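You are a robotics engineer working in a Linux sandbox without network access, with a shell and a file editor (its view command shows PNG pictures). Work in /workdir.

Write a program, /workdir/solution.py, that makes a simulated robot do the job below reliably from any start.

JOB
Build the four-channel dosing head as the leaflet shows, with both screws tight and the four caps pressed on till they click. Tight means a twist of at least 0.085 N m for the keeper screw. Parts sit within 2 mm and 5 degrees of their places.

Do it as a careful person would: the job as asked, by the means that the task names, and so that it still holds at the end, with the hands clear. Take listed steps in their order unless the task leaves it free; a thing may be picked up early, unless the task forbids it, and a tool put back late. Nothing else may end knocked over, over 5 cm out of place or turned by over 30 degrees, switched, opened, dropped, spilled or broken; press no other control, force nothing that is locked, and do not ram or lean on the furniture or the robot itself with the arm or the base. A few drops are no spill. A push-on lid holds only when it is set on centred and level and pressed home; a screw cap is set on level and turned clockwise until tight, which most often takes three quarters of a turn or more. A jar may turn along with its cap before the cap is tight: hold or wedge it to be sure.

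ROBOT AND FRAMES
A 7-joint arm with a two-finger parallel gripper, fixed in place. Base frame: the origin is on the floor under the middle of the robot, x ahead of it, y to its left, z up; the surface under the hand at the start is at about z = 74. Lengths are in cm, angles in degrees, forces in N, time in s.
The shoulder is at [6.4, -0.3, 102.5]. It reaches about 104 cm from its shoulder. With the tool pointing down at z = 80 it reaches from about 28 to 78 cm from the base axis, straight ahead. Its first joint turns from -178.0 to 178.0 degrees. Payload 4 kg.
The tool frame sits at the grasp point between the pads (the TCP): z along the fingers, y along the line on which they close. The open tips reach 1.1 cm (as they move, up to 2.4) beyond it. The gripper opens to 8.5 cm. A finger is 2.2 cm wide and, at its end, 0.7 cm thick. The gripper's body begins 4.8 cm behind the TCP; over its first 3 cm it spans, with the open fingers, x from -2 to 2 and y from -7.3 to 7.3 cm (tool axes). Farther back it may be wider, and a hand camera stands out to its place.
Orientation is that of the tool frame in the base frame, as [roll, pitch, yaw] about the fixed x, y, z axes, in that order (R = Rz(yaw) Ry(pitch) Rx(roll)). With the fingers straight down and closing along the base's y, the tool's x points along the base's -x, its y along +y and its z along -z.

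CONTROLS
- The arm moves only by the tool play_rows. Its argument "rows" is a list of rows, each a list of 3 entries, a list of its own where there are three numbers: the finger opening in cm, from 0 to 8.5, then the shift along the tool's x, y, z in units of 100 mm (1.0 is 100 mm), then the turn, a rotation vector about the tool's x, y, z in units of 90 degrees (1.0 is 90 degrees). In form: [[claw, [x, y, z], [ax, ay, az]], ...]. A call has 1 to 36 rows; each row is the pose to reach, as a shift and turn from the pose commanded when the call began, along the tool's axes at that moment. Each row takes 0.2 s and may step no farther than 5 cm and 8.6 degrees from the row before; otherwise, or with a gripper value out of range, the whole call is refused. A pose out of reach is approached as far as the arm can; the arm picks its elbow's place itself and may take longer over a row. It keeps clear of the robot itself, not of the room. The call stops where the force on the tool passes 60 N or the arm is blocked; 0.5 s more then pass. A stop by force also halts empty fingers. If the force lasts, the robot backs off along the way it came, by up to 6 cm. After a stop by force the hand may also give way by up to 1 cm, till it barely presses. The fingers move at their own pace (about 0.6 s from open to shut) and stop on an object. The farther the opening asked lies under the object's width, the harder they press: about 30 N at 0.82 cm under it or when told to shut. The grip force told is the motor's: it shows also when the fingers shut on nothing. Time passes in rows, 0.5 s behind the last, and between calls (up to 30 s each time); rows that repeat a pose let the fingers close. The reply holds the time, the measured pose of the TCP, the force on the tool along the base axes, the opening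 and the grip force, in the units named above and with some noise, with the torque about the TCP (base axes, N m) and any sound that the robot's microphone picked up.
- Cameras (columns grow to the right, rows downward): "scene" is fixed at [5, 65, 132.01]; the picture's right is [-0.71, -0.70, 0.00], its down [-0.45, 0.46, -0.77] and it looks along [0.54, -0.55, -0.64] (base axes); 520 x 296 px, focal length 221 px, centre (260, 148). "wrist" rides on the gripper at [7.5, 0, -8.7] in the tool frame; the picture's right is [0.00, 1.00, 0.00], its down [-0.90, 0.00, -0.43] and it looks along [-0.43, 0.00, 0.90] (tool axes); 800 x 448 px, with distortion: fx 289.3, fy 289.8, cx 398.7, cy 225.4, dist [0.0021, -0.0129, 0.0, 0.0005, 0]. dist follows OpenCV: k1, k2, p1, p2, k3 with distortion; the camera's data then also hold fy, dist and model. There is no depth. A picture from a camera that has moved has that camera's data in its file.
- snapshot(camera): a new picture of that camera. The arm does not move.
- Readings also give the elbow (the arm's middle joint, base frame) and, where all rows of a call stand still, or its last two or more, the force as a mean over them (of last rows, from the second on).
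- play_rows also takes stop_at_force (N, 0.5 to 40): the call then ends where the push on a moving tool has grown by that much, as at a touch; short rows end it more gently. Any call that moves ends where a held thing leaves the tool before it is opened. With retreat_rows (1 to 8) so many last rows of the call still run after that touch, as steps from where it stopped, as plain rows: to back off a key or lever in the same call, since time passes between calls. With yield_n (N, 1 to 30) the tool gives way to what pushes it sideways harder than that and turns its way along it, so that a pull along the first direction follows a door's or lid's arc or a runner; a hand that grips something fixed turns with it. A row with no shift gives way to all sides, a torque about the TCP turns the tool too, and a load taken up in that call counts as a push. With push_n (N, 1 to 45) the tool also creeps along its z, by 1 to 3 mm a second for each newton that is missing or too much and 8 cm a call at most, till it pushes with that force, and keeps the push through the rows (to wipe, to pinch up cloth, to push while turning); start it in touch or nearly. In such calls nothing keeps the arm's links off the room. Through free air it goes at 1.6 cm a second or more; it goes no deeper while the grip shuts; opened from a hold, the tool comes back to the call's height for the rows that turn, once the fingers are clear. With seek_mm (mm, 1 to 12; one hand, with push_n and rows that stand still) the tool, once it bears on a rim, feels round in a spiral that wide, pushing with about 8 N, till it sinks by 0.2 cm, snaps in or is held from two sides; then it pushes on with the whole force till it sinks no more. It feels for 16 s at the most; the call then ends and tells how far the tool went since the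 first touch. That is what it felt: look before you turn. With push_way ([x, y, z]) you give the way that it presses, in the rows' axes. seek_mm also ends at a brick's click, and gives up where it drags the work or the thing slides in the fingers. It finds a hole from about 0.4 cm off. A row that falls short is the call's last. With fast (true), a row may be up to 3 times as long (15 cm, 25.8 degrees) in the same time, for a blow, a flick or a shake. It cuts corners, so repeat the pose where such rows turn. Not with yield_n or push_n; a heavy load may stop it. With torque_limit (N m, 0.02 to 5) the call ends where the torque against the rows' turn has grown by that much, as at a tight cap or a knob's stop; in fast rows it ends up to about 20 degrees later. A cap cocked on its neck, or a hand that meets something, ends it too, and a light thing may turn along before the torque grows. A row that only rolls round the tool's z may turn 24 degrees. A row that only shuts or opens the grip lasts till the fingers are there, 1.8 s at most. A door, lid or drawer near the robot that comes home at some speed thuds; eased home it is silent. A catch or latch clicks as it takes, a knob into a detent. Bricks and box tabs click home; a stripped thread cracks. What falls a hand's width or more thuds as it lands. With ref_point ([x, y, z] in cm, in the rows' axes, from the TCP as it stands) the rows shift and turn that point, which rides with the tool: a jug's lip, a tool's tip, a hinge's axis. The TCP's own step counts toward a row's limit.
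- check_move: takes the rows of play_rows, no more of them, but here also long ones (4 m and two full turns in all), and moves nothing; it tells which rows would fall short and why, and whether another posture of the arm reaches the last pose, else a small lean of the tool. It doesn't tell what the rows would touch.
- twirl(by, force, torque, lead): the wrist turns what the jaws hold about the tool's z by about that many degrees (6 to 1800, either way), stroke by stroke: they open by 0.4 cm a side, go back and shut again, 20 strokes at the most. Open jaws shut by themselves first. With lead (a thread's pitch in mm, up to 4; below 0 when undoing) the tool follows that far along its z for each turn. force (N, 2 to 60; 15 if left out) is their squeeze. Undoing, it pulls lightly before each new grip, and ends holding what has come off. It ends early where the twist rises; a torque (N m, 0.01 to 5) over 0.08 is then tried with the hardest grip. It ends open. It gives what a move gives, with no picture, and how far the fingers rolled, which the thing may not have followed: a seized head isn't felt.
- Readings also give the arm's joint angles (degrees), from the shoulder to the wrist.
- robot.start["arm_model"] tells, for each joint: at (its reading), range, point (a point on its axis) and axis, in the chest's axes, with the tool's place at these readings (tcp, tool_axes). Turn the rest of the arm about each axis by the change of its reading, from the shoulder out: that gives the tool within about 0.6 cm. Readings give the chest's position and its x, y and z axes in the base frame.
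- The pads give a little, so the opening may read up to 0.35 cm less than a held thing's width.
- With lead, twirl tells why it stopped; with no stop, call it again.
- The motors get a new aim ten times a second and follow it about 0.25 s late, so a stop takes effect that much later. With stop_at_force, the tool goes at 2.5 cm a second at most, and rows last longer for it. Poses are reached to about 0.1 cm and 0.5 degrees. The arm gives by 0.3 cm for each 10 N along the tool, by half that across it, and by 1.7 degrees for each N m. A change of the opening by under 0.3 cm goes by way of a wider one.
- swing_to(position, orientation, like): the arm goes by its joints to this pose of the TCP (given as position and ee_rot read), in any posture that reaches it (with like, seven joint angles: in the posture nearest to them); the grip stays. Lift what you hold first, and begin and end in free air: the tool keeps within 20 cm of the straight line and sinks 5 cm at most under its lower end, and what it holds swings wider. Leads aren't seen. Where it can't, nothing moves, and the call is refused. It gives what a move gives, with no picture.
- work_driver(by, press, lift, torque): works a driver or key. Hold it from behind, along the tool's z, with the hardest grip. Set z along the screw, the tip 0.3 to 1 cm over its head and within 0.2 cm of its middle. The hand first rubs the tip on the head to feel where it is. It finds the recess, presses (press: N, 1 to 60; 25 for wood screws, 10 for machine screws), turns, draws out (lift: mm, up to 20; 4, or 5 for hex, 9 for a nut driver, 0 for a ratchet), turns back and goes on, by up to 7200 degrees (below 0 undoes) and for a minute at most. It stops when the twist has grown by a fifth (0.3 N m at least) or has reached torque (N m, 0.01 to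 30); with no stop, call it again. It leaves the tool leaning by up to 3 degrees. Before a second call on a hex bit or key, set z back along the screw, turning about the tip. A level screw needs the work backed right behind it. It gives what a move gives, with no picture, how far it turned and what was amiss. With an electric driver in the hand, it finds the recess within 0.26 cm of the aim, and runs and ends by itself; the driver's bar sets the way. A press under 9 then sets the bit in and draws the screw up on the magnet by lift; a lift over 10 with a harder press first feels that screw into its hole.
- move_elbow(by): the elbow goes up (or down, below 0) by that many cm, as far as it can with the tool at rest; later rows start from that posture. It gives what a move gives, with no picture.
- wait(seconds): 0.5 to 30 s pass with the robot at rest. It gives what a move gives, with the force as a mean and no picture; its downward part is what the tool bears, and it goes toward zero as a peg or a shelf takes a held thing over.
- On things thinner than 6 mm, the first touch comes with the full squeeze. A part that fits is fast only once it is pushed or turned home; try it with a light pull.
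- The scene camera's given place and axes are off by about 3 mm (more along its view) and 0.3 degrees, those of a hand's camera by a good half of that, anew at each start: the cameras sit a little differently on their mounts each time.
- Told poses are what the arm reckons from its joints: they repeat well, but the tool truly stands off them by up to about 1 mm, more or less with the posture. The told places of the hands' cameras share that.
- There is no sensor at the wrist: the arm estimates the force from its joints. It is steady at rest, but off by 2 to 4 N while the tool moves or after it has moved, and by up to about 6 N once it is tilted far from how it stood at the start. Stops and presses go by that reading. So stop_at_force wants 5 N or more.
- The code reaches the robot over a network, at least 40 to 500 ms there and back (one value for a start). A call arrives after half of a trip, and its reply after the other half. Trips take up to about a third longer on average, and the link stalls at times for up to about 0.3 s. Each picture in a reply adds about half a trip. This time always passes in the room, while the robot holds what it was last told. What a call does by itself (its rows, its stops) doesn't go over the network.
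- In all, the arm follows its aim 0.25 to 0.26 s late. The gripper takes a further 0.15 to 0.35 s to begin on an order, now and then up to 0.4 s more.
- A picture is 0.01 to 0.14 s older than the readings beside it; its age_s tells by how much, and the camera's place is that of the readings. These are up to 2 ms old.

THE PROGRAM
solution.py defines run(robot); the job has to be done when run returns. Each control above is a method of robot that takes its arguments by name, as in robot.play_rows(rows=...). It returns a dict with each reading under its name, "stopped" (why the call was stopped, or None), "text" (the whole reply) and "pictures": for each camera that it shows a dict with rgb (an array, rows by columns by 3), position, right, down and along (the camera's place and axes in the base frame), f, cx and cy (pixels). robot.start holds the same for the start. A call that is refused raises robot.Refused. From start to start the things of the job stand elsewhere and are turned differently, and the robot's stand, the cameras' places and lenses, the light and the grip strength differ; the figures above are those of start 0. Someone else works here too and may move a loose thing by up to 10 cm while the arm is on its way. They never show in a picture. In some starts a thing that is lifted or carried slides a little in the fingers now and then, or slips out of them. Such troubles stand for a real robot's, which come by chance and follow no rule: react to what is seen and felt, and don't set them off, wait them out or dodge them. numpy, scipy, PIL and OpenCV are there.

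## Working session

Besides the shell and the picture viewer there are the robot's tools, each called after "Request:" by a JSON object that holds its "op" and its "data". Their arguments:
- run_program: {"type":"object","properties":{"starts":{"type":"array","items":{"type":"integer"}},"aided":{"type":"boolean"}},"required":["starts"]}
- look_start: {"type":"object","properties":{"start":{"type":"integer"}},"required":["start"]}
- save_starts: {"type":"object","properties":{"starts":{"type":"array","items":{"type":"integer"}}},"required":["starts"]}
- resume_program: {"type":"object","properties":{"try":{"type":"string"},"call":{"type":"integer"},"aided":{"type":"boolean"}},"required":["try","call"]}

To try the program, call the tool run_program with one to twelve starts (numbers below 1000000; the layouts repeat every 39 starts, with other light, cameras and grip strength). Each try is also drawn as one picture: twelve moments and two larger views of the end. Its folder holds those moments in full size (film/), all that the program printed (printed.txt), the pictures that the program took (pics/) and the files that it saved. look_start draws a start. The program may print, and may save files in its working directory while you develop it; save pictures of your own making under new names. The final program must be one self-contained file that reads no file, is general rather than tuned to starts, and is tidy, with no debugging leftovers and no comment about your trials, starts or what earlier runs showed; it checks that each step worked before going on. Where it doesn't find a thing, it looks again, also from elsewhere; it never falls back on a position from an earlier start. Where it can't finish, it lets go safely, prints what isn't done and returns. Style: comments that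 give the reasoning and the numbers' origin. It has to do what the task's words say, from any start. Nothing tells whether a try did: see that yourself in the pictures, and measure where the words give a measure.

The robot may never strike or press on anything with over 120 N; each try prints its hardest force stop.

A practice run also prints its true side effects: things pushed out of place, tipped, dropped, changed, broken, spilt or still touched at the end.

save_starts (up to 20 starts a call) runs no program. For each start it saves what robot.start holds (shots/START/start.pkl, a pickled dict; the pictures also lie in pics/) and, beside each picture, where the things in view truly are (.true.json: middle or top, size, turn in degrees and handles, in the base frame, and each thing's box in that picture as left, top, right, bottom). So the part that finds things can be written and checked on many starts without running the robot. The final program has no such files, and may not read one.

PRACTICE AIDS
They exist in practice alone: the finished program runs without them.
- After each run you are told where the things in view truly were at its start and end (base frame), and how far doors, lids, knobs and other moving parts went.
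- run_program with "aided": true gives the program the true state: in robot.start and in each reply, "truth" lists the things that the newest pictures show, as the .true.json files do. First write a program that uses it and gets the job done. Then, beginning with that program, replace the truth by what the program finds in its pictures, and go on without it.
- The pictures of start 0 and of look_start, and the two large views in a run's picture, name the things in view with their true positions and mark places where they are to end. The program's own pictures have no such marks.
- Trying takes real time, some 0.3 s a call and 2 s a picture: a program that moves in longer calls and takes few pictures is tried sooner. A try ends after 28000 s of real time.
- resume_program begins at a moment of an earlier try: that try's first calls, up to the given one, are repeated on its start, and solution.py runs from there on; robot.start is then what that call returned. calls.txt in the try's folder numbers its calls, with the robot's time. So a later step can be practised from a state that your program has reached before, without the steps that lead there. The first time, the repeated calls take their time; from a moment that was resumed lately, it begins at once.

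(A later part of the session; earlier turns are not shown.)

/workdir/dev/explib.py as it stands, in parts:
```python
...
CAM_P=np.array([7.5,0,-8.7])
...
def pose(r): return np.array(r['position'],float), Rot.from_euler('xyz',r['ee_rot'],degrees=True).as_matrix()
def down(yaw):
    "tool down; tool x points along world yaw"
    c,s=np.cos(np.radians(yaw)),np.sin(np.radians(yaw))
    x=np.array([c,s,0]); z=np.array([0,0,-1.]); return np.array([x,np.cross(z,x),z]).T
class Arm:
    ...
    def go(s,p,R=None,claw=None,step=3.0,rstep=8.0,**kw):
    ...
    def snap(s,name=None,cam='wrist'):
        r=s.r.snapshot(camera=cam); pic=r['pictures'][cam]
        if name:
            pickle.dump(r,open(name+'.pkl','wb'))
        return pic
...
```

Request:
{"op": "run_program", "data": {"starts": [0]}}

```text
start 0: the program ran to its end; ended at 27 s after 21 calls; force stops 1, the hardest at 60 N; side effects: head rest was pushed out of place; picture: runs/005_start0/film.png
truly, at the start (base frame, cm): wide syringe barrel middle [44.5, 50.9, 78.2], turned -50.0 degrees; wide plunger middle [71.5, 13.9, 78.6], turned -38.0 degrees; narrow syringe barrel middle [39.6, 56.7, 78.2], turned -50.0 degrees; narrow plunger middle [65.5, 18.6, 78.6], turned -38.0 degrees; narrow syringe barrel middle [42.0, 53.8, 78.2], turned -50.0 degrees; narrow plunger middle [68.5, 16.3, 78.6], turned -38.0 degrees; wide syringe barrel middle [46.9, 48.0, 78.2], turned -50.0 degrees; wide plunger middle [74.5, 11.6, 78.6], turned -38.0 degrees; keeper plate middle [22.4, 40.4, 74.3], turned -44.0 degrees; drive bar middle [32.7, 21.7, 75.7], turned -27.0 degrees; retaining cap middle [55.6, -1.2, 74.7], turned -174.0 degrees; retaining cap middle [52.3, 5.4, 74.7], turned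 97.0 degrees; retaining cap middle [63.7, 28.9, 74.7], turned 117.0 degrees; retaining cap middle [43.4, 13.7, 74.7], turned 46.0 degrees; keeper screw middle [50.7, 42.1, 75.0], turned 21.0 degrees; head stand middle [44.9, 30.8, 81.8], turned -45.0 degrees
truly, at the end (base frame, cm): wide syringe barrel middle [45.1, 50.2, 78.2], turned -54.0 degrees; narrow syringe barrel middle [40.2, 56.0, 78.2], turned -50.0 degrees; narrow syringe barrel middle [42.7, 53.1, 78.2], turned -50.0 degrees; wide syringe barrel middle [47.5, 47.2, 78.3], turned -51.0 degrees; keeper plate middle [22.4, 40.4, 74.3], turned -45.0 degrees; drive bar middle [32.7, 21.7, 75.7], turned -27.0 degrees; leaflet middle [66.0, 53.3, 87.3], turned -41.0 degrees; screw holder middle [58.8, 14.3, 75.7], turned -48.0 degrees; barrel holder middle [43.9, 51.6, 76.5], turned -50.0 degrees; head stand middle [27.9, 47.9, 81.8], turned -58.0 degrees
[51.07, 58.17, 91.96] [179.0, -78.5, 50.2]
[58.53, 51.66, 92.09] [-178.9, -79.0, 47.9]
[66.07, 45.14, 92.04] [178.3, -78.9, 50.5]
[73.64, 38.58, 92.11] [-178.9, -78.5, 47.8]
[71.14, 35.61, 85.11] [-179.5, -79.1, 48.7]
[63.84, 41.54, 84.87] [178.2, -78.3, 50.0]
[55.76, 48.76, 85.26] [-179.8, -79.0, 49.0]
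STOP stopped in row 5: the force on the tool passed its limit at 60 N (the readings are from after the stop); the commanded pose is now the measured one
[49.51, 54.05, 85.05] [-179.3, -78.6, 48.9]
[49.31, 48.65, 82.9] [-179.8, -64.7, 48.8]
[64.19, 35.28, 82.5] [179.1, -64.1, 49.7]
```

```bash
cd /workdir; python3 - <<'E'
import sys; sys.path.insert(0,'/workdir/dev')
from explib import *
ims=[]
for k in range(10):
    pic=pickle.load(open(f'runs/005_start0/l{k}.pkl','rb'))['pictures']['wrist']
    im=pic['rgb'][10:290,260:540,::-1]
    ims.append(cv2.resize(im,None,fx=2.8,fy=2.8,interpolation=cv2.INTER_CUBIC))
cv2.imwrite('v/a.png',np.vstack([np.hstack(ims[0:2]),np.hstack(ims[2:4])]))
cv2.imwrite('v/b.png',np.vstack([np.hstack([ims[7],ims[6]]),np.hstack([ims[5],ims[4]])]))
cv2.imwrite('v/c.png',np.hstack(ims[8:10]))
E
```

```text
(no output)
```

View /workdir/v/a.png

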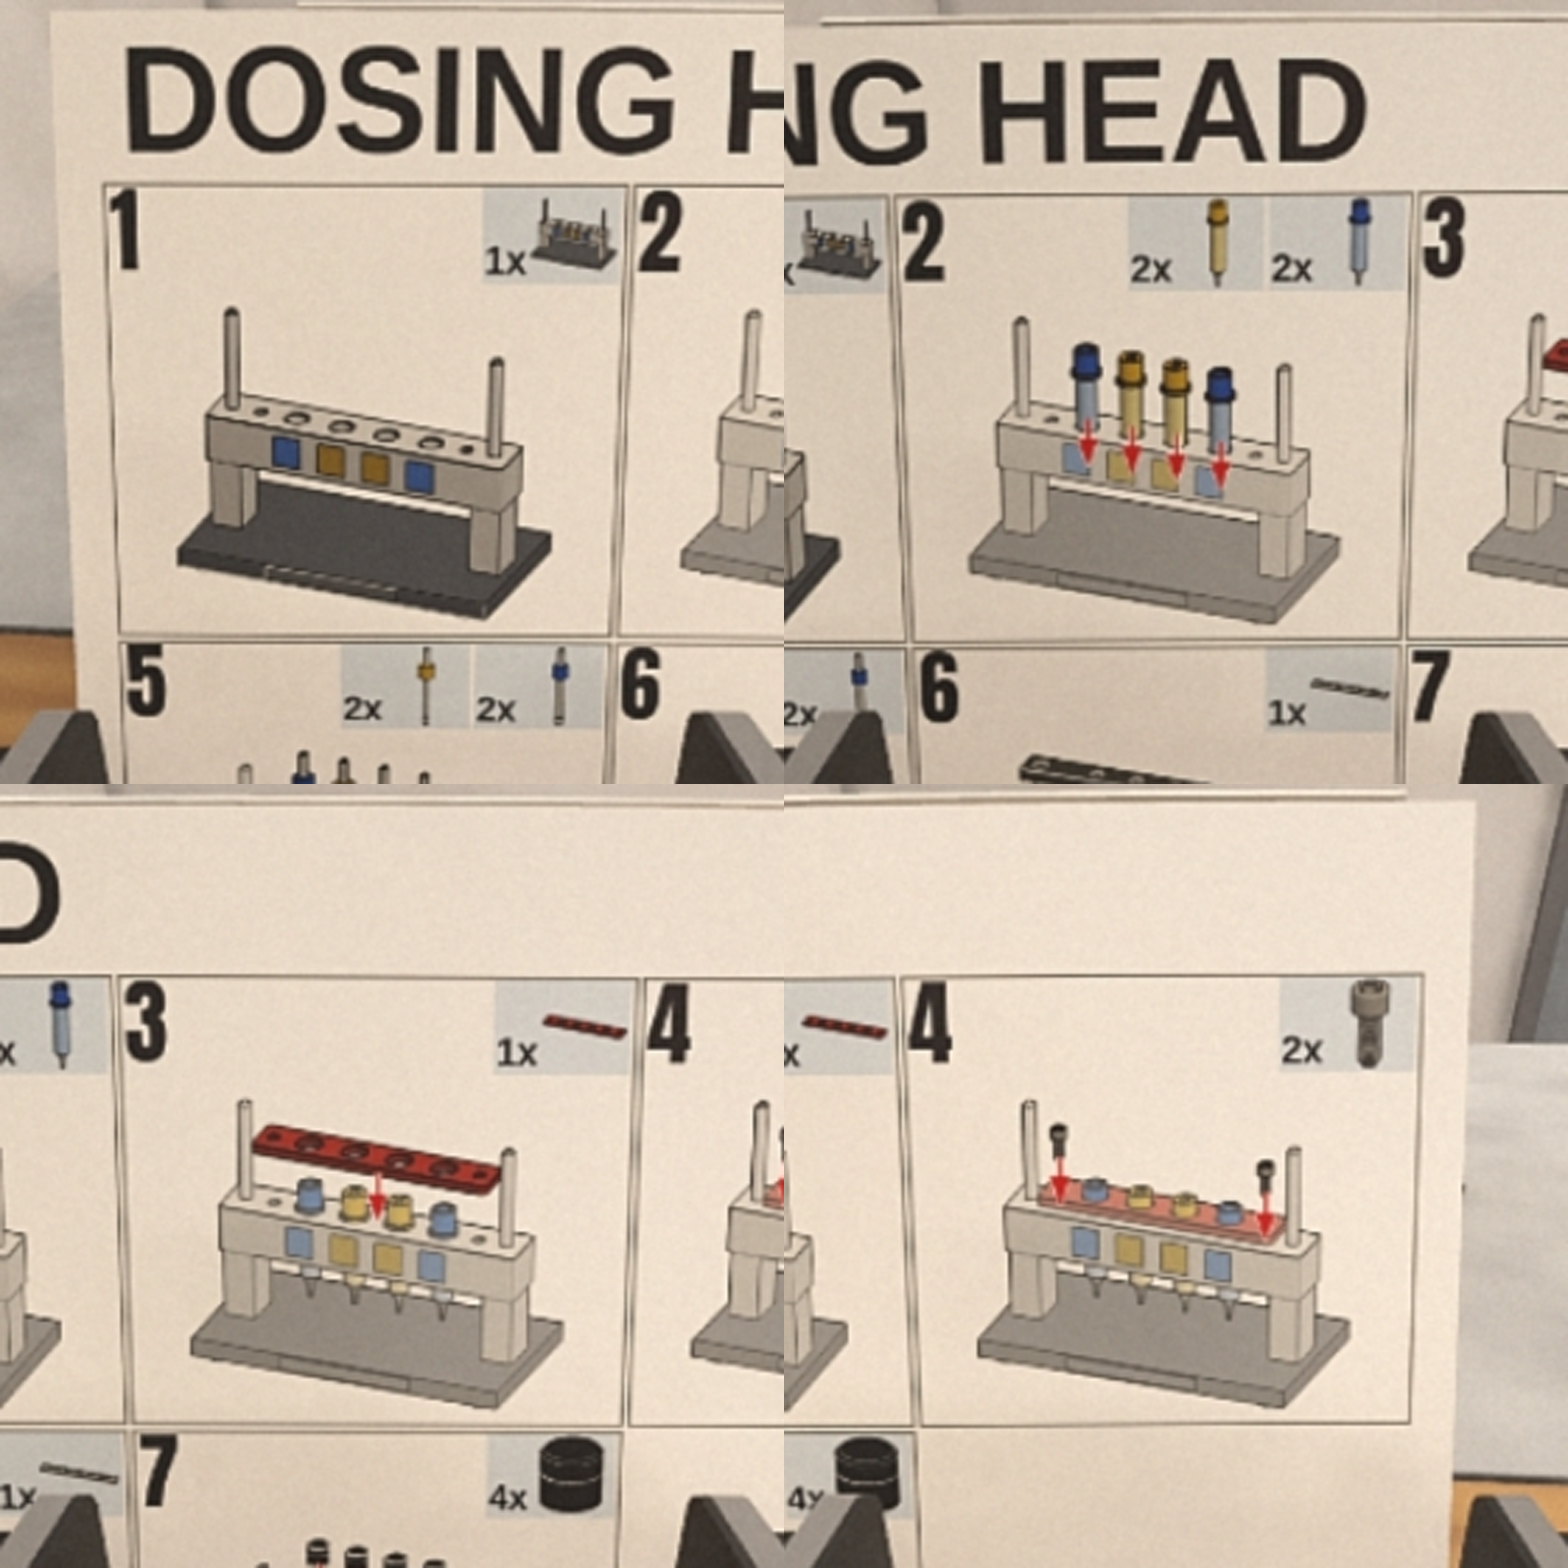

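View /workdir/v/b.png

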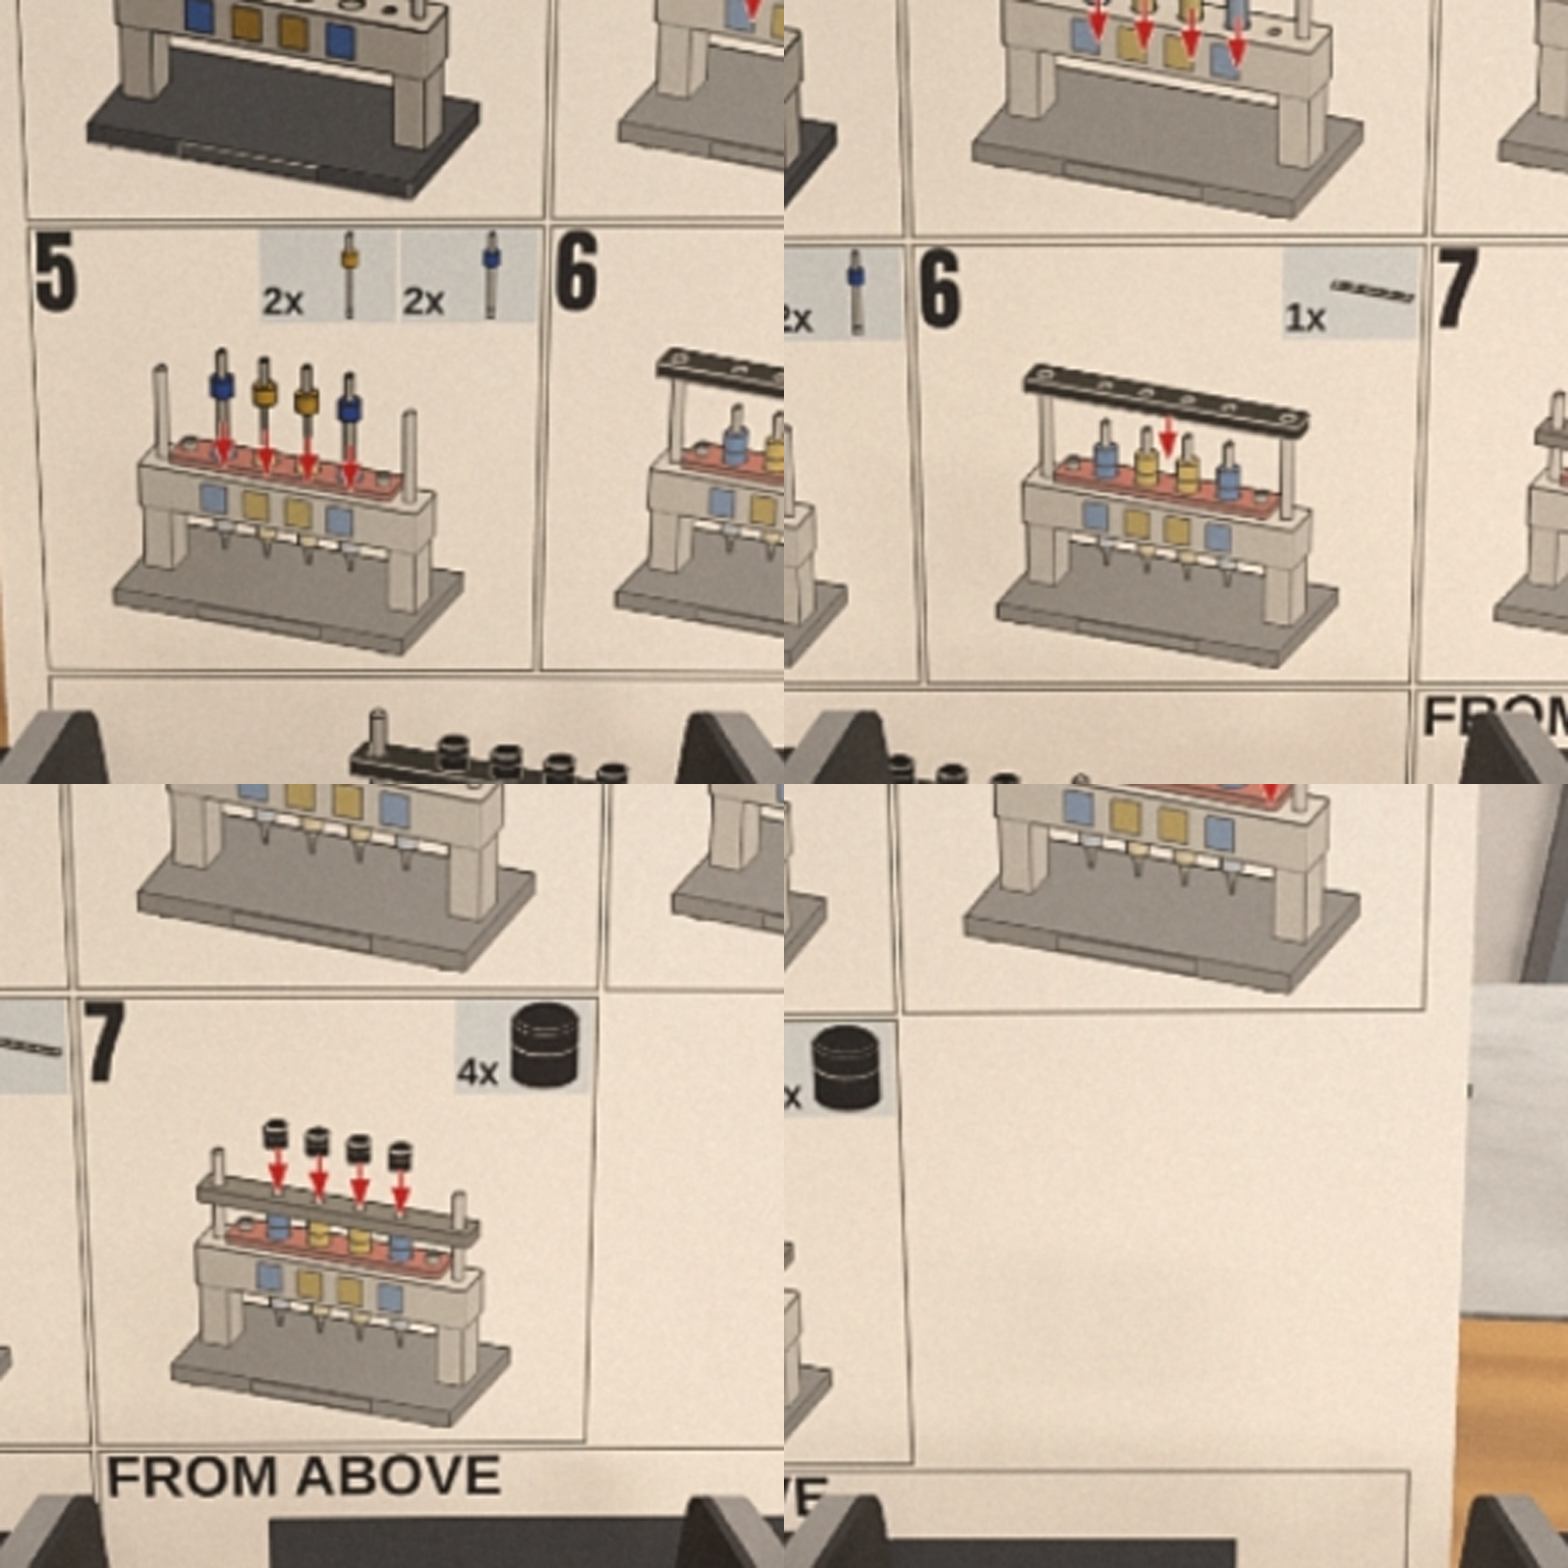

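View /workdir/v/c.png

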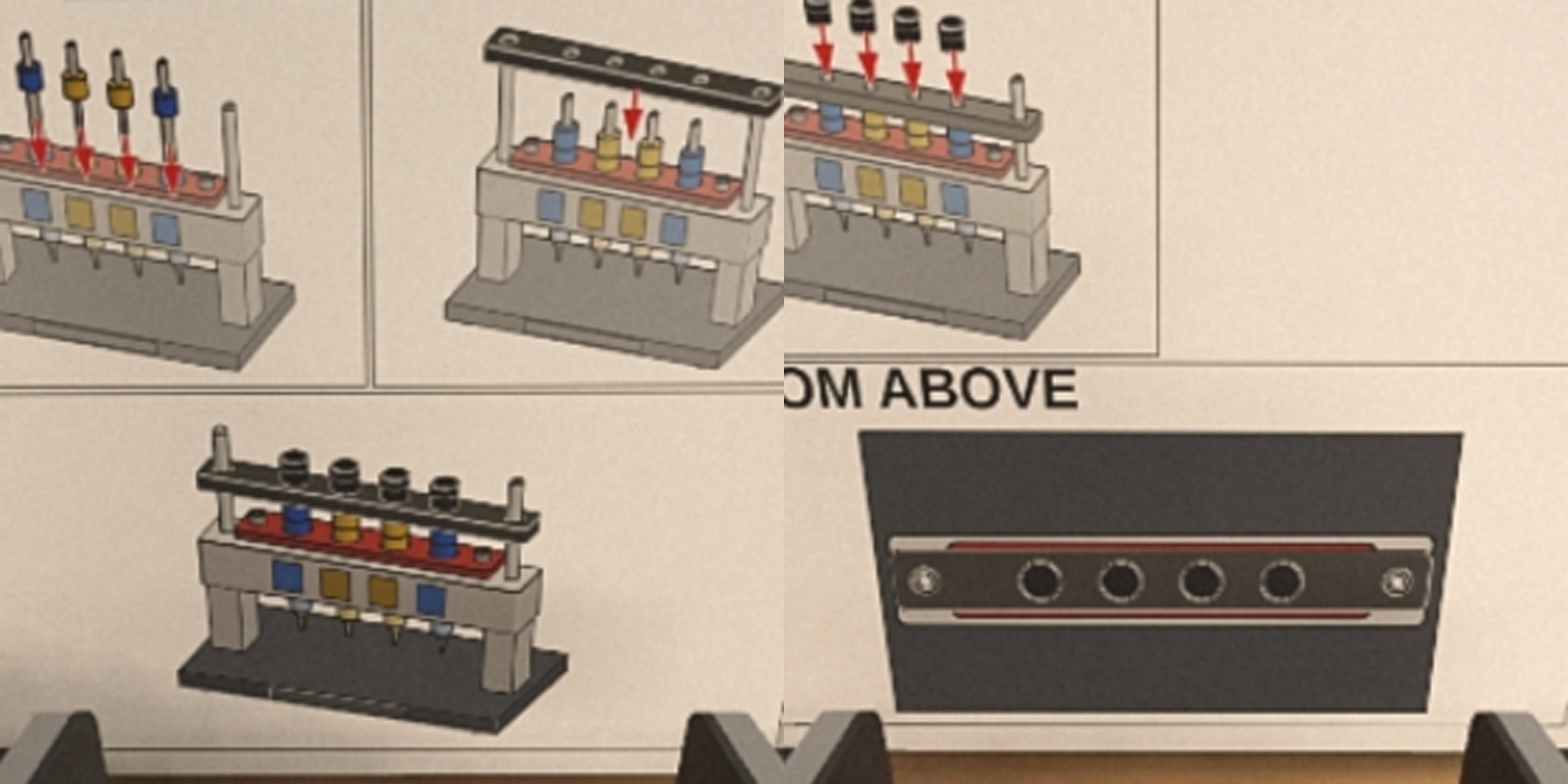

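```bash
cd /workdir; python3 - <<'E'
import json,pickle,glob
for i in range(39):
    t=json.load(open(f'/workdir/shots/{i}/pics/000_scene.true.json'))['things']
    print('---',i)
    for nm in ('keeper screw','retaining cap','keeper plate','drive bar','green hex driver','head stand'):
        L=[x for x in t if x['name']==nm]
        if L: print('  ',nm,'|'.join(f"{x['centre']} y{x['yaw']:.0f} t{x['tilt']}" for x in L))
E
```

```text
--- 0
   keeper screw [50.7, 42.1, 75.0] y21 t0
   retaining cap [55.6, -1.2, 74.7] y-174 t0|[52.3, 5.4, 74.7] y97 t0|[63.7, 28.9, 74.7] y117 t0|[43.4, 13.7, 74.7] y46 t0
   keeper plate [22.4, 40.4, 74.3] y-44 t0
   drive bar [32.7, 21.7, 75.7] y-27 t0
   head stand [44.9, 30.8, 81.8] y-45 t0
--- 1
   keeper screw [51.5, 54.7, 75.0] y-37 t0|[40.7, 54.9, 75.0] y89 t0
   retaining cap [46.9, 12.3, 74.7] y-111 t0|[44.8, 51.0, 74.7] y-33 t0|[39.9, 22.4, 74.7] y46 t0|[51.9, 40.2, 74.7] y178 t0
   keeper plate [17.7, 54.4, 74.6] y-151 t2
   drive bar [27.8, 33.9, 75.7] y-65 t0
   green hex driver [51.2, 25.8, 79.7] y45 t1
--- 2
   keeper screw [53.2, -18.4, 75.0] y21 t0
   retaining cap [70.4, -22.2, 74.7] y71 t0|[74.1, -27.6, 74.7] y-79 t0|[58.7, -39.4, 74.7] y-51 t0|[38.7, -15.1, 74.7] y59 t0
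   keeper plate [42.5, 27.9, 74.3] y103 t0
   drive bar [40.1, 5.7, 75.7] y-88 t0
   green hex driver [46.4, -22.8, 79.7] y2 t1
--- 3
   keeper screw [42.6, -26.0, 75.0] y-40 t0|[62.2, -10.1, 75.0] y159 t0
   retaining cap [50.8, -44.0, 74.7] y104 t0|[29.5, -1.5, 74.7] y53 t0|[50.9, -49.4, 74.7] y75 t0|[56.2, -40.1, 74.7] y-166 t0
   keeper plate [42.6, 20.4, 75.2] y132 t8
   drive bar [35.1, -18.0, 75.7] y-94 t0
--- 4
   keeper screw [52.0, 44.6, 75.0] y86 t0
   retaining cap [71.5, 6.1, 74.7] y126 t0|[73.4, 35.9, 74.7] y79 t0|[53.8, 5.9, 74.7] y-173 t0|[61.8, 43.3, 74.7] y-144 t0
   keeper plate [20.4, 43.9, 74.3] y-78 t0
   drive bar [41.4, 25.8, 75.7] y-53 t0
   green hex driver [62.7, 13.5, 79.7] y55 t1
--- 5
   retaining cap [35.1, 19.2, 74.7] y-44 t0|[59.2, 10.2, 74.7] y-173 t0
   keeper plate [27.3, 43.7, 75.0] y46 t5
   drive bar [33.5, 27.9, 75.7] y-42 t0
   green hex driver [52.9, 13.0, 79.7] y36 t1
--- 6
   keeper screw [29.3, 20.8, 75.0] y76 t0|[45.7, 7.5, 75.0] y79 t0
   retaining cap [47.3, 41.7, 74.7] y177 t0|[52.9, 39.3, 74.7] y-34 t0|[64.4, 30.0, 74.7] y97 t0
   keeper plate [28.4, 36.2, 74.6] y-76 t3
   drive bar [43.4, 17.2, 75.7] y-49 t0
   head stand [48.4, 27.2, 81.8] y-45 t0
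--- 7
   keeper screw [20.5, 37.3, 75.0] y-26 t0|[59.2, 4.0, 75.0] y-146 t0
   retaining cap [73.1, 14.9, 74.7] y66 t0|[43.8, 13.3, 74.7] y72 t0|[78.8, 21.4, 74.7] y2 t0|[29.2, 20.0, 74.7] y102 t0
   keeper plate [18.5, 50.8, 75.1] y106 t7
   drive bar [32.0, 25.7, 75.7] y-41 t0
--- 8
   keeper screw [50.7, 50.8, 75.0] y176 t0|[73.1, 34.7, 75.0] y7 t0
   retaining cap [55.3, 19.0, 74.7] y-52 t0|[51.2, 26.5, 74.7] y105 t0|[52.7, 41.7, 74.7] y43 t0|[57.9, 45.7, 74.7] y-170 t0
   keeper plate [20.8, 50.2, 74.3] y-72 t0
   drive bar [32.1, 31.4, 75.7] y-42 t0
   green hex driver [46.8, 13.9, 79.7] y27 t1
--- 9
   keeper screw [37.2, 50.3, 75.0] y0 t0
   retaining cap [74.4, 20.6, 74.7] y-54 t0
   keeper plate [20.6, 58.7, 75.5] y-96 t0
   drive bar [35.1, 36.0, 75.7] y-32 t0
   head stand [48.4, 41.4, 81.8] y-45 t0
--- 10
   keeper screw [49.8, 16.0, 75.0] y138 t0|[71.6, 36.2, 75.0] y107 t0
   retaining cap [68.7, 20.2, 74.7] y-135 t0|[53.5, 9.5, 74.7] y136 t0|[57.2, 5.4, 74.7] y-55 t0|[46.4, 17.1, 74.7] y2 t0
   keeper plate [17.3, 49.5, 74.3] y116 t0
   drive bar [33.8, 33.3, 75.7] y-34 t0
   green hex driver [55.6, 20.6, 79.7] y60 t1
--- 11
   keeper screw [60.4, 32.1, 75.0] y14 t0
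   retaining cap [47.6, 6.3, 74.7] y150 t0|[53.8, 43.5, 74.7] y2 t0|[51.3, 0.6, 74.7] y-120 t0
   keeper plate [20.7, 47.3, 75.1] y-128 t8
   drive bar [39.8, 20.0, 75.7] y-37 t0
   green hex driver [61.7, 5.8, 79.7] y64 t1
--- 12
   keeper screw [41.2, 44.2, 75.0] y-177 t0
   retaining cap [65.5, -6.1, 74.7] y59 t0|[63.9, 34.4, 74.7] y-50 t0|[54.5, 2.7, 74.7] y27 t0
   keeper plate [28.5, 34.6, 74.3] y-3 t0
   drive bar [41.2, 13.2, 75.7] y-46 t0
   green hex driver [63.8, 5.5, 79.7] y60 t1
--- 13
   keeper screw [76.7, -1.9, 75.0] y150 t0|[52.6, -10.4, 75.0] y6 t0
   retaining cap [83.5, -22.6, 74.7] y-5 t0|[52.5, -22.6, 74.7] y-115 t0|[73.7, -2.5, 74.7] y-91 t0|[58.4, -8.7, 74.7] y-102 t0
   keeper plate [56.7, 30.2, 74.6] y-31 t2
   drive bar [48.3, 5.9, 75.7] y-80 t0
   green hex driver [61.2, -21.4, 79.7] y-1 t1
--- 14
   keeper screw [33.2, -17.0, 75.0] y-168 t0|[59.7, -4.1, 75.0] y34 t0
   retaining cap [58.0, -14.0, 74.7] y112 t0|[36.8, -28.6, 74.7] y-88 t0|[38.4, -16.3, 74.7] y-40 t0|[32.8, -20.8, 74.7] y114 t0
   keeper plate [35.5, 29.9, 74.3] y-98 t0
   drive bar [38.4, 3.7, 75.7] y-86 t0
--- 15
   keeper screw [53.6, 39.3, 75.0] y36 t0
   retaining cap [27.8, 33.1, 74.7] y-106 t0|[59.1, 30.8, 74.7] y152 t0
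   keeper plate [16.0, 44.4, 74.6] y-13 t2
   drive bar [37.2, 23.3, 75.7] y-50 t0
--- 16
   keeper screw [45.6, 18.1, 75.0] y-52 t0
   retaining cap [55.1, 33.9, 74.7] y-157 t0|[42.3, 27.8, 74.7] y-13 t0
   keeper plate [20.1, 57.8, 75.0] y-61 t7
   drive bar [33.7, 38.7, 75.7] y-29 t0
--- 17
   keeper screw [46.6, 15.2, 75.0] y47 t0|[57.8, 43.9, 75.0] y-143 t0
   retaining cap [56.2, 7.3, 74.7] y-16 t0|[53.1, 44.6, 74.7] y79 t0|[63.1, 13.8, 74.7] y-94 t0|[41.6, 13.3, 74.7] y64 t0
   keeper plate [19.4, 38.0, 74.3] y12 t0
   drive bar [33.1, 23.2, 75.7] y-62 t0
   green hex driver [59.3, 31.9, 79.7] y50 t1
--- 18
   retaining cap [39.8, -4.6, 74.7] y42 t0|[56.0, -26.4, 74.7] y-165 t0|[49.0, -31.4, 74.7] y-65 t0
   keeper plate [51.0, 38.3, 74.3] y-6 t0
   drive bar [45.1, 6.7, 75.7] y-88 t0
   head stand [58.5, 5.0, 81.8] y-90 t0
--- 19
   keeper screw [66.9, -2.4, 75.0] y29 t0|[65.7, -9.9, 75.0] y139 t0
   retaining cap [61.3, -7.2, 74.7] y104 t0|[58.5, 0.2, 74.7] y13 t0|[78.4, -0.1, 74.7] y7 t0
   keeper plate [42.1, 55.4, 74.3] y-140 t0
   drive bar [43.9, 11.8, 75.7] y-44 t0
   head stand [52.0, 23.7, 81.8] y-45 t0
--- 20
   keeper screw [58.2, 19.6, 75.0] y-31 t0|[72.1, 8.2, 75.0] y40 t0
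   retaining cap [33.8, -6.7, 74.7] y24 t0|[59.3, -10.3, 74.7] y34 t0|[29.2, 13.0, 74.7] y-99 t0
   keeper plate [44.2, 48.1, 75.1] y-25 t7
   drive bar [35.7, 25.7, 75.7] y-94 t0
   green hex driver [35.0, 1.3, 79.7] y-7 t1
--- 21
   keeper screw [58.7, -12.2, 75.0] y172 t0|[57.5, -7.2, 75.0] y-41 t0
   retaining cap [31.1, 6.3, 74.7] y-104 t0|[58.4, 3.3, 74.7] y-72 t0|[48.3, -24.7, 74.7] y-83 t0|[73.4, -25.9, 74.7] y167 t0
   keeper plate [33.1, 22.0, 74.3] y-89 t0
   drive bar [37.0, 1.2, 75.7] y-80 t0
--- 22
   keeper screw [20.4, 46.8, 75.0] y20 t0
   retaining cap [52.4, 16.3, 74.7] y-4 t0|[45.9, 50.5, 74.7] y-38 t0|[47.5, 21.3, 74.7] y163 t0
   keeper plate [15.6, 71.1, 74.3] y47 t0
   drive bar [37.4, 30.5, 75.7] y-49 t0
   head stand [41.4, 41.4, 81.8] y-45 t0
--- 23
   keeper screw [44.8, -8.6, 75.0] y-113 t0|[34.2, -13.3, 75.0] y-164 t0
   retaining cap [58.7, -33.7, 74.7] y-108 t0|[44.6, -31.5, 74.7] y-82 t0|[35.0, -22.6, 74.7] y158 t0|[29.5, -3.7, 74.7] y70 t0
   keeper plate [44.2, 32.7, 74.9] y103 t27
   drive bar [35.8, 1.5, 75.7] y-76 t0
--- 24
   keeper screw [43.7, 25.5, 75.0] y-147 t0
   retaining cap [53.7, 11.6, 74.7] y-37 t0|[50.8, 18.2, 74.7] y-142 t0|[52.6, 5.7, 74.7] y-16 t0
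   keeper plate [26.9, 38.9, 74.3] y-58 t0
   drive bar [40.3, 22.0, 75.7] y-41 t0
   green hex driver [68.9, 8.1, 79.7] y63 t1
--- 25
   keeper screw [79.1, 16.9, 75.0] y-59 t0|[55.7, -1.2, 75.0] y-87 t0
   retaining cap [50.7, 3.4, 74.7] y129 t0|[53.1, 38.6, 74.7] y129 t0|[54.2, 20.3, 74.7] y-1 t0|[64.8, -8.1, 74.7] y-67 t0
   keeper plate [25.0, 38.4, 74.6] y-134 t2
   drive bar [34.3, 23.1, 75.7] y-65 t0
   green hex driver [61.9, 8.5, 79.7] y47 t1
--- 26
   keeper screw [51.0, 47.3, 75.0] y-174 t0|[53.2, 43.0, 75.0] y31 t0
   retaining cap [31.4, 16.3, 74.7] y-50 t0|[64.6, 32.2, 74.7] y58 t0|[40.3, 9.3, 74.7] y-82 t0
   keeper plate [16.2, 43.9, 74.3] y174 t0
   drive bar [32.4, 25.1, 75.7] y-41 t0
--- 27
   keeper screw [82.0, 15.5, 75.0] y111 t0|[50.7, 37.7, 75.0] y107 t0
   retaining cap [45.9, 8.5, 74.7] y-109 t0|[33.4, 16.7, 74.7] y146 t0|[56.7, 33.8, 74.7] y2 t0
   keeper plate [40.0, 68.8, 74.3] y-53 t0
   drive bar [37.8, 23.4, 75.7] y-37 t0
--- 28
   keeper screw [31.2, -25.1, 75.0] y-162 t0
   retaining cap [61.1, -8.7, 74.7] y-23 t0|[64.1, -27.6, 74.7] y-45 t0|[29.0, -21.6, 74.7] y159 t0|[57.7, -16.1, 74.7] y-56 t0
   keeper plate [40.6, 11.1, 74.6] y163 t2
   drive bar [35.1, -9.7, 75.7] y-97 t0
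--- 29
   keeper screw [75.8, 7.7, 75.0] y-20 t0|[63.5, 32.6, 75.0] y-38 t0
   retaining cap [39.2, 11.5, 74.7] y107 t0|[43.4, 6.4, 74.7] y118 t0|[57.2, -6.3, 74.7] y-170 t0
   keeper plate [30.5, 33.4, 75.0] y31 t7
   drive bar [41.2, 18.7, 75.7] y-43 t0
   head stand [48.4, 27.2, 81.8] y-45 t0
--- 30
   keeper screw [46.1, 11.8, 75.0] y109 t0|[66.4, -4.6, 75.0] y172 t0
   retaining cap [28.3, 36.2, 74.7] y-30 t0|[39.4, 11.7, 74.7] y-87 t0|[72.5, -2.8, 74.7] y113 t0|[72.4, 4.4, 74.7] y9 t0
   keeper plate [24.1, 40.6, 74.6] y-137 t2
   drive bar [36.8, 22.6, 75.7] y-45 t0
   green hex driver [62.0, 11.8, 79.7] y46 t1
--- 31
   retaining cap [58.8, 25.7, 74.7] y28 t0|[59.9, 30.1, 74.7] y-67 t0|[56.5, 31.7, 74.7] y115 t0|[33.6, 14.4, 74.7] y133 t0
   keeper plate [18.8, 42.5, 74.3] y-42 t0
   drive bar [35.5, 26.6, 75.7] y-42 t0
--- 32
   keeper screw [42.4, 19.4, 75.0] y-147 t0|[42.5, 13.1, 75.0] y56 t0
   retaining cap [71.2, 7.7, 74.7] y108 t0|[21.8, 43.5, 74.7] y163 t0|[37.7, 19.2, 74.7] y128 t0|[32.0, 24.9, 74.7] y-161 t0
   keeper plate [14.5, 48.7, 74.3] y-24 t0
   drive bar [39.2, 30.2, 75.7] y-49 t0
--- 33
   keeper screw [58.0, -15.8, 75.0] y-108 t0|[39.4, -23.7, 75.0] y-92 t0
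   retaining cap [64.3, -15.0, 74.7] y-55 t0|[39.2, -32.3, 74.7] y69 t0|[62.8, -46.3, 74.7] y-33 t0|[38.0, -38.0, 74.7] y-2 t0
   keeper plate [42.0, 4.0, 74.3] y-5 t0
   drive bar [34.6, -16.7, 75.7] y-89 t0
   head stand [48.5, -10.0, 81.8] y-90 t0
--- 34
   keeper screw [45.0, 24.0, 75.0] y33 t0|[80.6, 27.2, 75.0] y140 t0
   retaining cap [46.7, 14.6, 74.7] y139 t0
   keeper plate [27.2, 42.5, 74.3] y-30 t0
   drive bar [37.7, 23.4, 75.7] y-38 t0
   head stand [52.0, 30.8, 81.8] y-45 t0
--- 35
   keeper screw [57.9, 15.6, 75.0] y-155 t0
   retaining cap [61.3, 12.4, 74.7] y27 t0|[62.6, 24.5, 74.7] y67 t0|[45.6, 20.5, 74.7] y-48 t0|[50.2, 17.4, 74.7] y32 t0
   keeper plate [31.6, 53.6, 75.1] y74 t13
   drive bar [38.9, 31.4, 75.7] y-54 t0
--- 36
   keeper screw [80.5, 18.5, 75.0] y-43 t0
   retaining cap [57.6, 44.0, 74.7] y-167 t0|[70.5, 9.7, 74.7] y-175 t0|[60.5, 1.3, 74.7] y129 t0|[84.1, 26.4, 74.7] y64 t0
   keeper plate [21.3, 53.8, 75.2] y51 t7
   drive bar [37.6, 29.2, 75.7] y-27 t0
   green hex driver [59.6, 14.3, 79.7] y25 t1
--- 37
   retaining cap [30.0, -14.1, 74.7] y133 t0|[41.3, -44.6, 74.7] y-94 t0|[60.9, -16.8, 74.7] y-106 t0
   keeper plate [37.1, 13.6, 74.3] y-129 t0
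   drive bar [35.6, -11.1, 75.7] y-89 t0
   green hex driver [35.1, -33.2, 79.7] y-33 t1
--- 38
   keeper screw [30.6, 28.2, 75.0] y108 t0|[39.4, 22.9, 75.0] y4 t0
   retaining cap [49.5, 55.2, 74.7] y89 t0|[42.7, 29.1, 74.7] y-18 t0|[25.9, 32.4, 74.7] y-179 t0
   keeper plate [21.9, 61.6, 75.3] y151 t6
   drive bar [22.8, 45.2, 75.7] y-41 t0
   head stand [37.8, 44.9, 81.8] y-45 t0
```

```bash
cd /workdir; cat > dev/e1.py <<'E'
def run(robot):
    a=Arm(robot)
    k=0
    def look(c,yaw,h,back,name):
        # tool down, camera h above c and 'back' behind it
        R=down(yaw); eye=np.array(c)+R[:,0]*back+np.array([0,0,h])
        p=eye-R@CAM_P
        p0,_=pose(a.last)
        a.go([p0[0],p0[1],max(p0[2],97)]); a.go([p[0],p[1],max(p[2],97)],R); r=a.go(p,R)
        print(name,r['position'],r['joint angles']); a.snap(name)
    look([44.9,30.8,84],225,19,0,'stand_top')
    look([44.9,30.8,84],225,18,14,'stand_obl')
    look([43.3,52.3,80],220,15,8,'barrels')
    look([50.7,42.1,74],160,14,5,'screw')
    look([22.4,40.4,74],226,15,2,'plate')
    look([32.7,21.7,75],243,15,2,'bar')
    look([52.3,5.4,74],200,13,5,'cap')
    look([60,13,78],222,19,10,'driver')
    look([70,15.1,80],232,17,9,'plungers')
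    look([55,20,74],200,42,10,'over')
E
cat dev/explib.py dev/e1.py > solution.py
```

```text
(no output)
```

Request:
{"op": "run_program", "data": {"starts": [0], "aided": true}}

```text
start 0: the program ran to its end; ended at 61 s after 40 calls; force stops 0; side effects: none; picture: runs/006_start0/film.png
truly, at the start (base frame, cm): wide syringe barrel middle [44.5, 50.9, 78.2], turned -50.0 degrees; wide plunger middle [71.5, 13.9, 78.6], turned -38.0 degrees; narrow syringe barrel middle [39.6, 56.7, 78.2], turned -50.0 degrees; narrow plunger middle [65.5, 18.6, 78.6], turned -38.0 degrees; narrow syringe barrel middle [42.0, 53.8, 78.2], turned -50.0 degrees; narrow plunger middle [68.5, 16.3, 78.6], turned -38.0 degrees; wide syringe barrel middle [46.9, 48.0, 78.2], turned -50.0 degrees; wide plunger middle [74.5, 11.6, 78.6], turned -38.0 degrees; keeper plate middle [22.4, 40.4, 74.3], turned -44.0 degrees; drive bar middle [32.7, 21.7, 75.7], turned -27.0 degrees; retaining cap middle [55.6, -1.2, 74.7], turned -174.0 degrees; retaining cap middle [52.3, 5.4, 74.7], turned 97.0 degrees; retaining cap middle [63.7, 28.9, 74.7], turned 117.0 degrees; retaining cap middle [43.4, 13.7, 74.7], turned 46.0 degrees; keeper screw middle [50.7, 42.1, 75.0], turned 21.0 degrees; head stand middle [44.9, 30.8, 81.8], turned -45.0 degrees
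truly, at the end (base frame, cm): wide syringe barrel middle [44.5, 50.9, 78.2], turned -50.0 degrees; wide plunger middle [71.5, 13.9, 78.6], turned -38.0 degrees; narrow syringe barrel middle [39.6, 56.7, 78.2], turned -50.0 degrees; narrow plunger middle [65.5, 18.6, 78.6], turned -38.0 degrees; narrow syringe barrel middle [42.0, 53.8, 78.2], turned -50.0 degrees; narrow plunger middle [68.5, 16.3, 78.6], turned -38.0 degrees; wide syringe barrel middle [46.9, 48.0, 78.2], turned -50.0 degrees; wide plunger middle [74.5, 11.6, 78.6], turned -38.0 degrees; keeper plate middle [22.4, 40.4, 74.3], turned -44.0 degrees; drive bar middle [32.7, 21.7, 75.7], turned -27.0 degrees; retaining cap middle [55.6, -1.2, 74.7], turned -174.0 degrees; retaining cap middle [52.3, 5.4, 74.7], turned 97.0 degrees; retaining cap middle [63.7, 28.9, 74.7], turned 117.0 degrees; retaining cap middle [43.4, 13.7, 74.7], turned 46.0 degrees; keeper screw middle [50.7, 42.1, 75.0], turned 21.0 degrees; keeper screw middle [63.2, 4.3, 75.0], turned -26.0 degrees
stand_top [50.25, 36.08, 94.35] [25.6, 43.2, -27.9, 66.4, 19.5, 74.8, 172.7]
stand_obl [40.38, 26.26, 93.26] [8.9, 30.0, -42.1, 97.6, 22.3, 61.6, 166.9]
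barrels [43.1, 51.86, 86.37] [41.4, 58.1, -34.7, 54.0, 30.0, 75.1, 149.9]
screw [53.05, 41.3, 79.27] [31.2, 59.1, -23.5, 62.0, 22.8, 63.0, 105.7]
plate [26.22, 44.4, 80.27] [43.4, 46.9, -36.0, 95.5, 34.2, 49.2, 132.2]
bar [35.23, 26.58, 81.26] [5.5, 46.3, -56.5, 113.2, 51.4, 50.3, 152.7]
cap [54.7, 6.39, 78.28] [-21.5, 55.2, -50.4, 95.4, 50.8, 54.9, 151.9]
driver [58.1, 11.31, 88.22] [-19.6, 57.8, -68.9, 80.5, 54.0, 77.9, 171.0]
plungers [63.35, 12.71, 96.21] [-10.4, 77.7, -115.0, 59.3, 91.7, 117.5, 175.6]
over [52.6, 19.19, 107.29] [-10.6, 50.3, -88.6, 65.1, 52.9, 104.5, 141.1]
```

```bash
cd /workdir; cat > dev/show.py <<'E'
import sys; sys.path.insert(0,'/workdir/dev')
from explib import *
def L(f): return pickle.load(open(f,'rb'))['pictures']['wrist']
def crop(pic,x0,y0,x1,y1,s):
    return cv2.resize(pic['rgb'][y0:y1,x0:x1,::-1],None,fx=s,fy=s,interpolation=cv2.INTER_CUBIC)
E
python3 - <<'E'
import sys; sys.path.insert(0,'/workdir/dev')
from show import *
d='runs/006_start0/'
cv2.imwrite('v/a.png',np.vstack([crop(L(d+n+'.pkl'),0,0,800,400,2) for n in ('stand_top','stand_obl')]))
cv2.imwrite('v/b.png',np.vstack([crop(L(d+n+'.pkl'),140,20,660,290,3) for n in ('barrels','plungers')]))
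cv2.imwrite('v/c.png',np.vstack([crop(L(d+n+'.pkl'),140,20,660,290,3) for n in ('plate','bar')]))
cv2.imwrite('v/d.png',np.vstack([np.hstack([crop(L(d+n+'.pkl'),335,130,465,260,6) for n in ('screw','cap')]),crop(L(d+'driver.pkl'),140,20,660,290,3)]))
E
```

```text
(no output)
```

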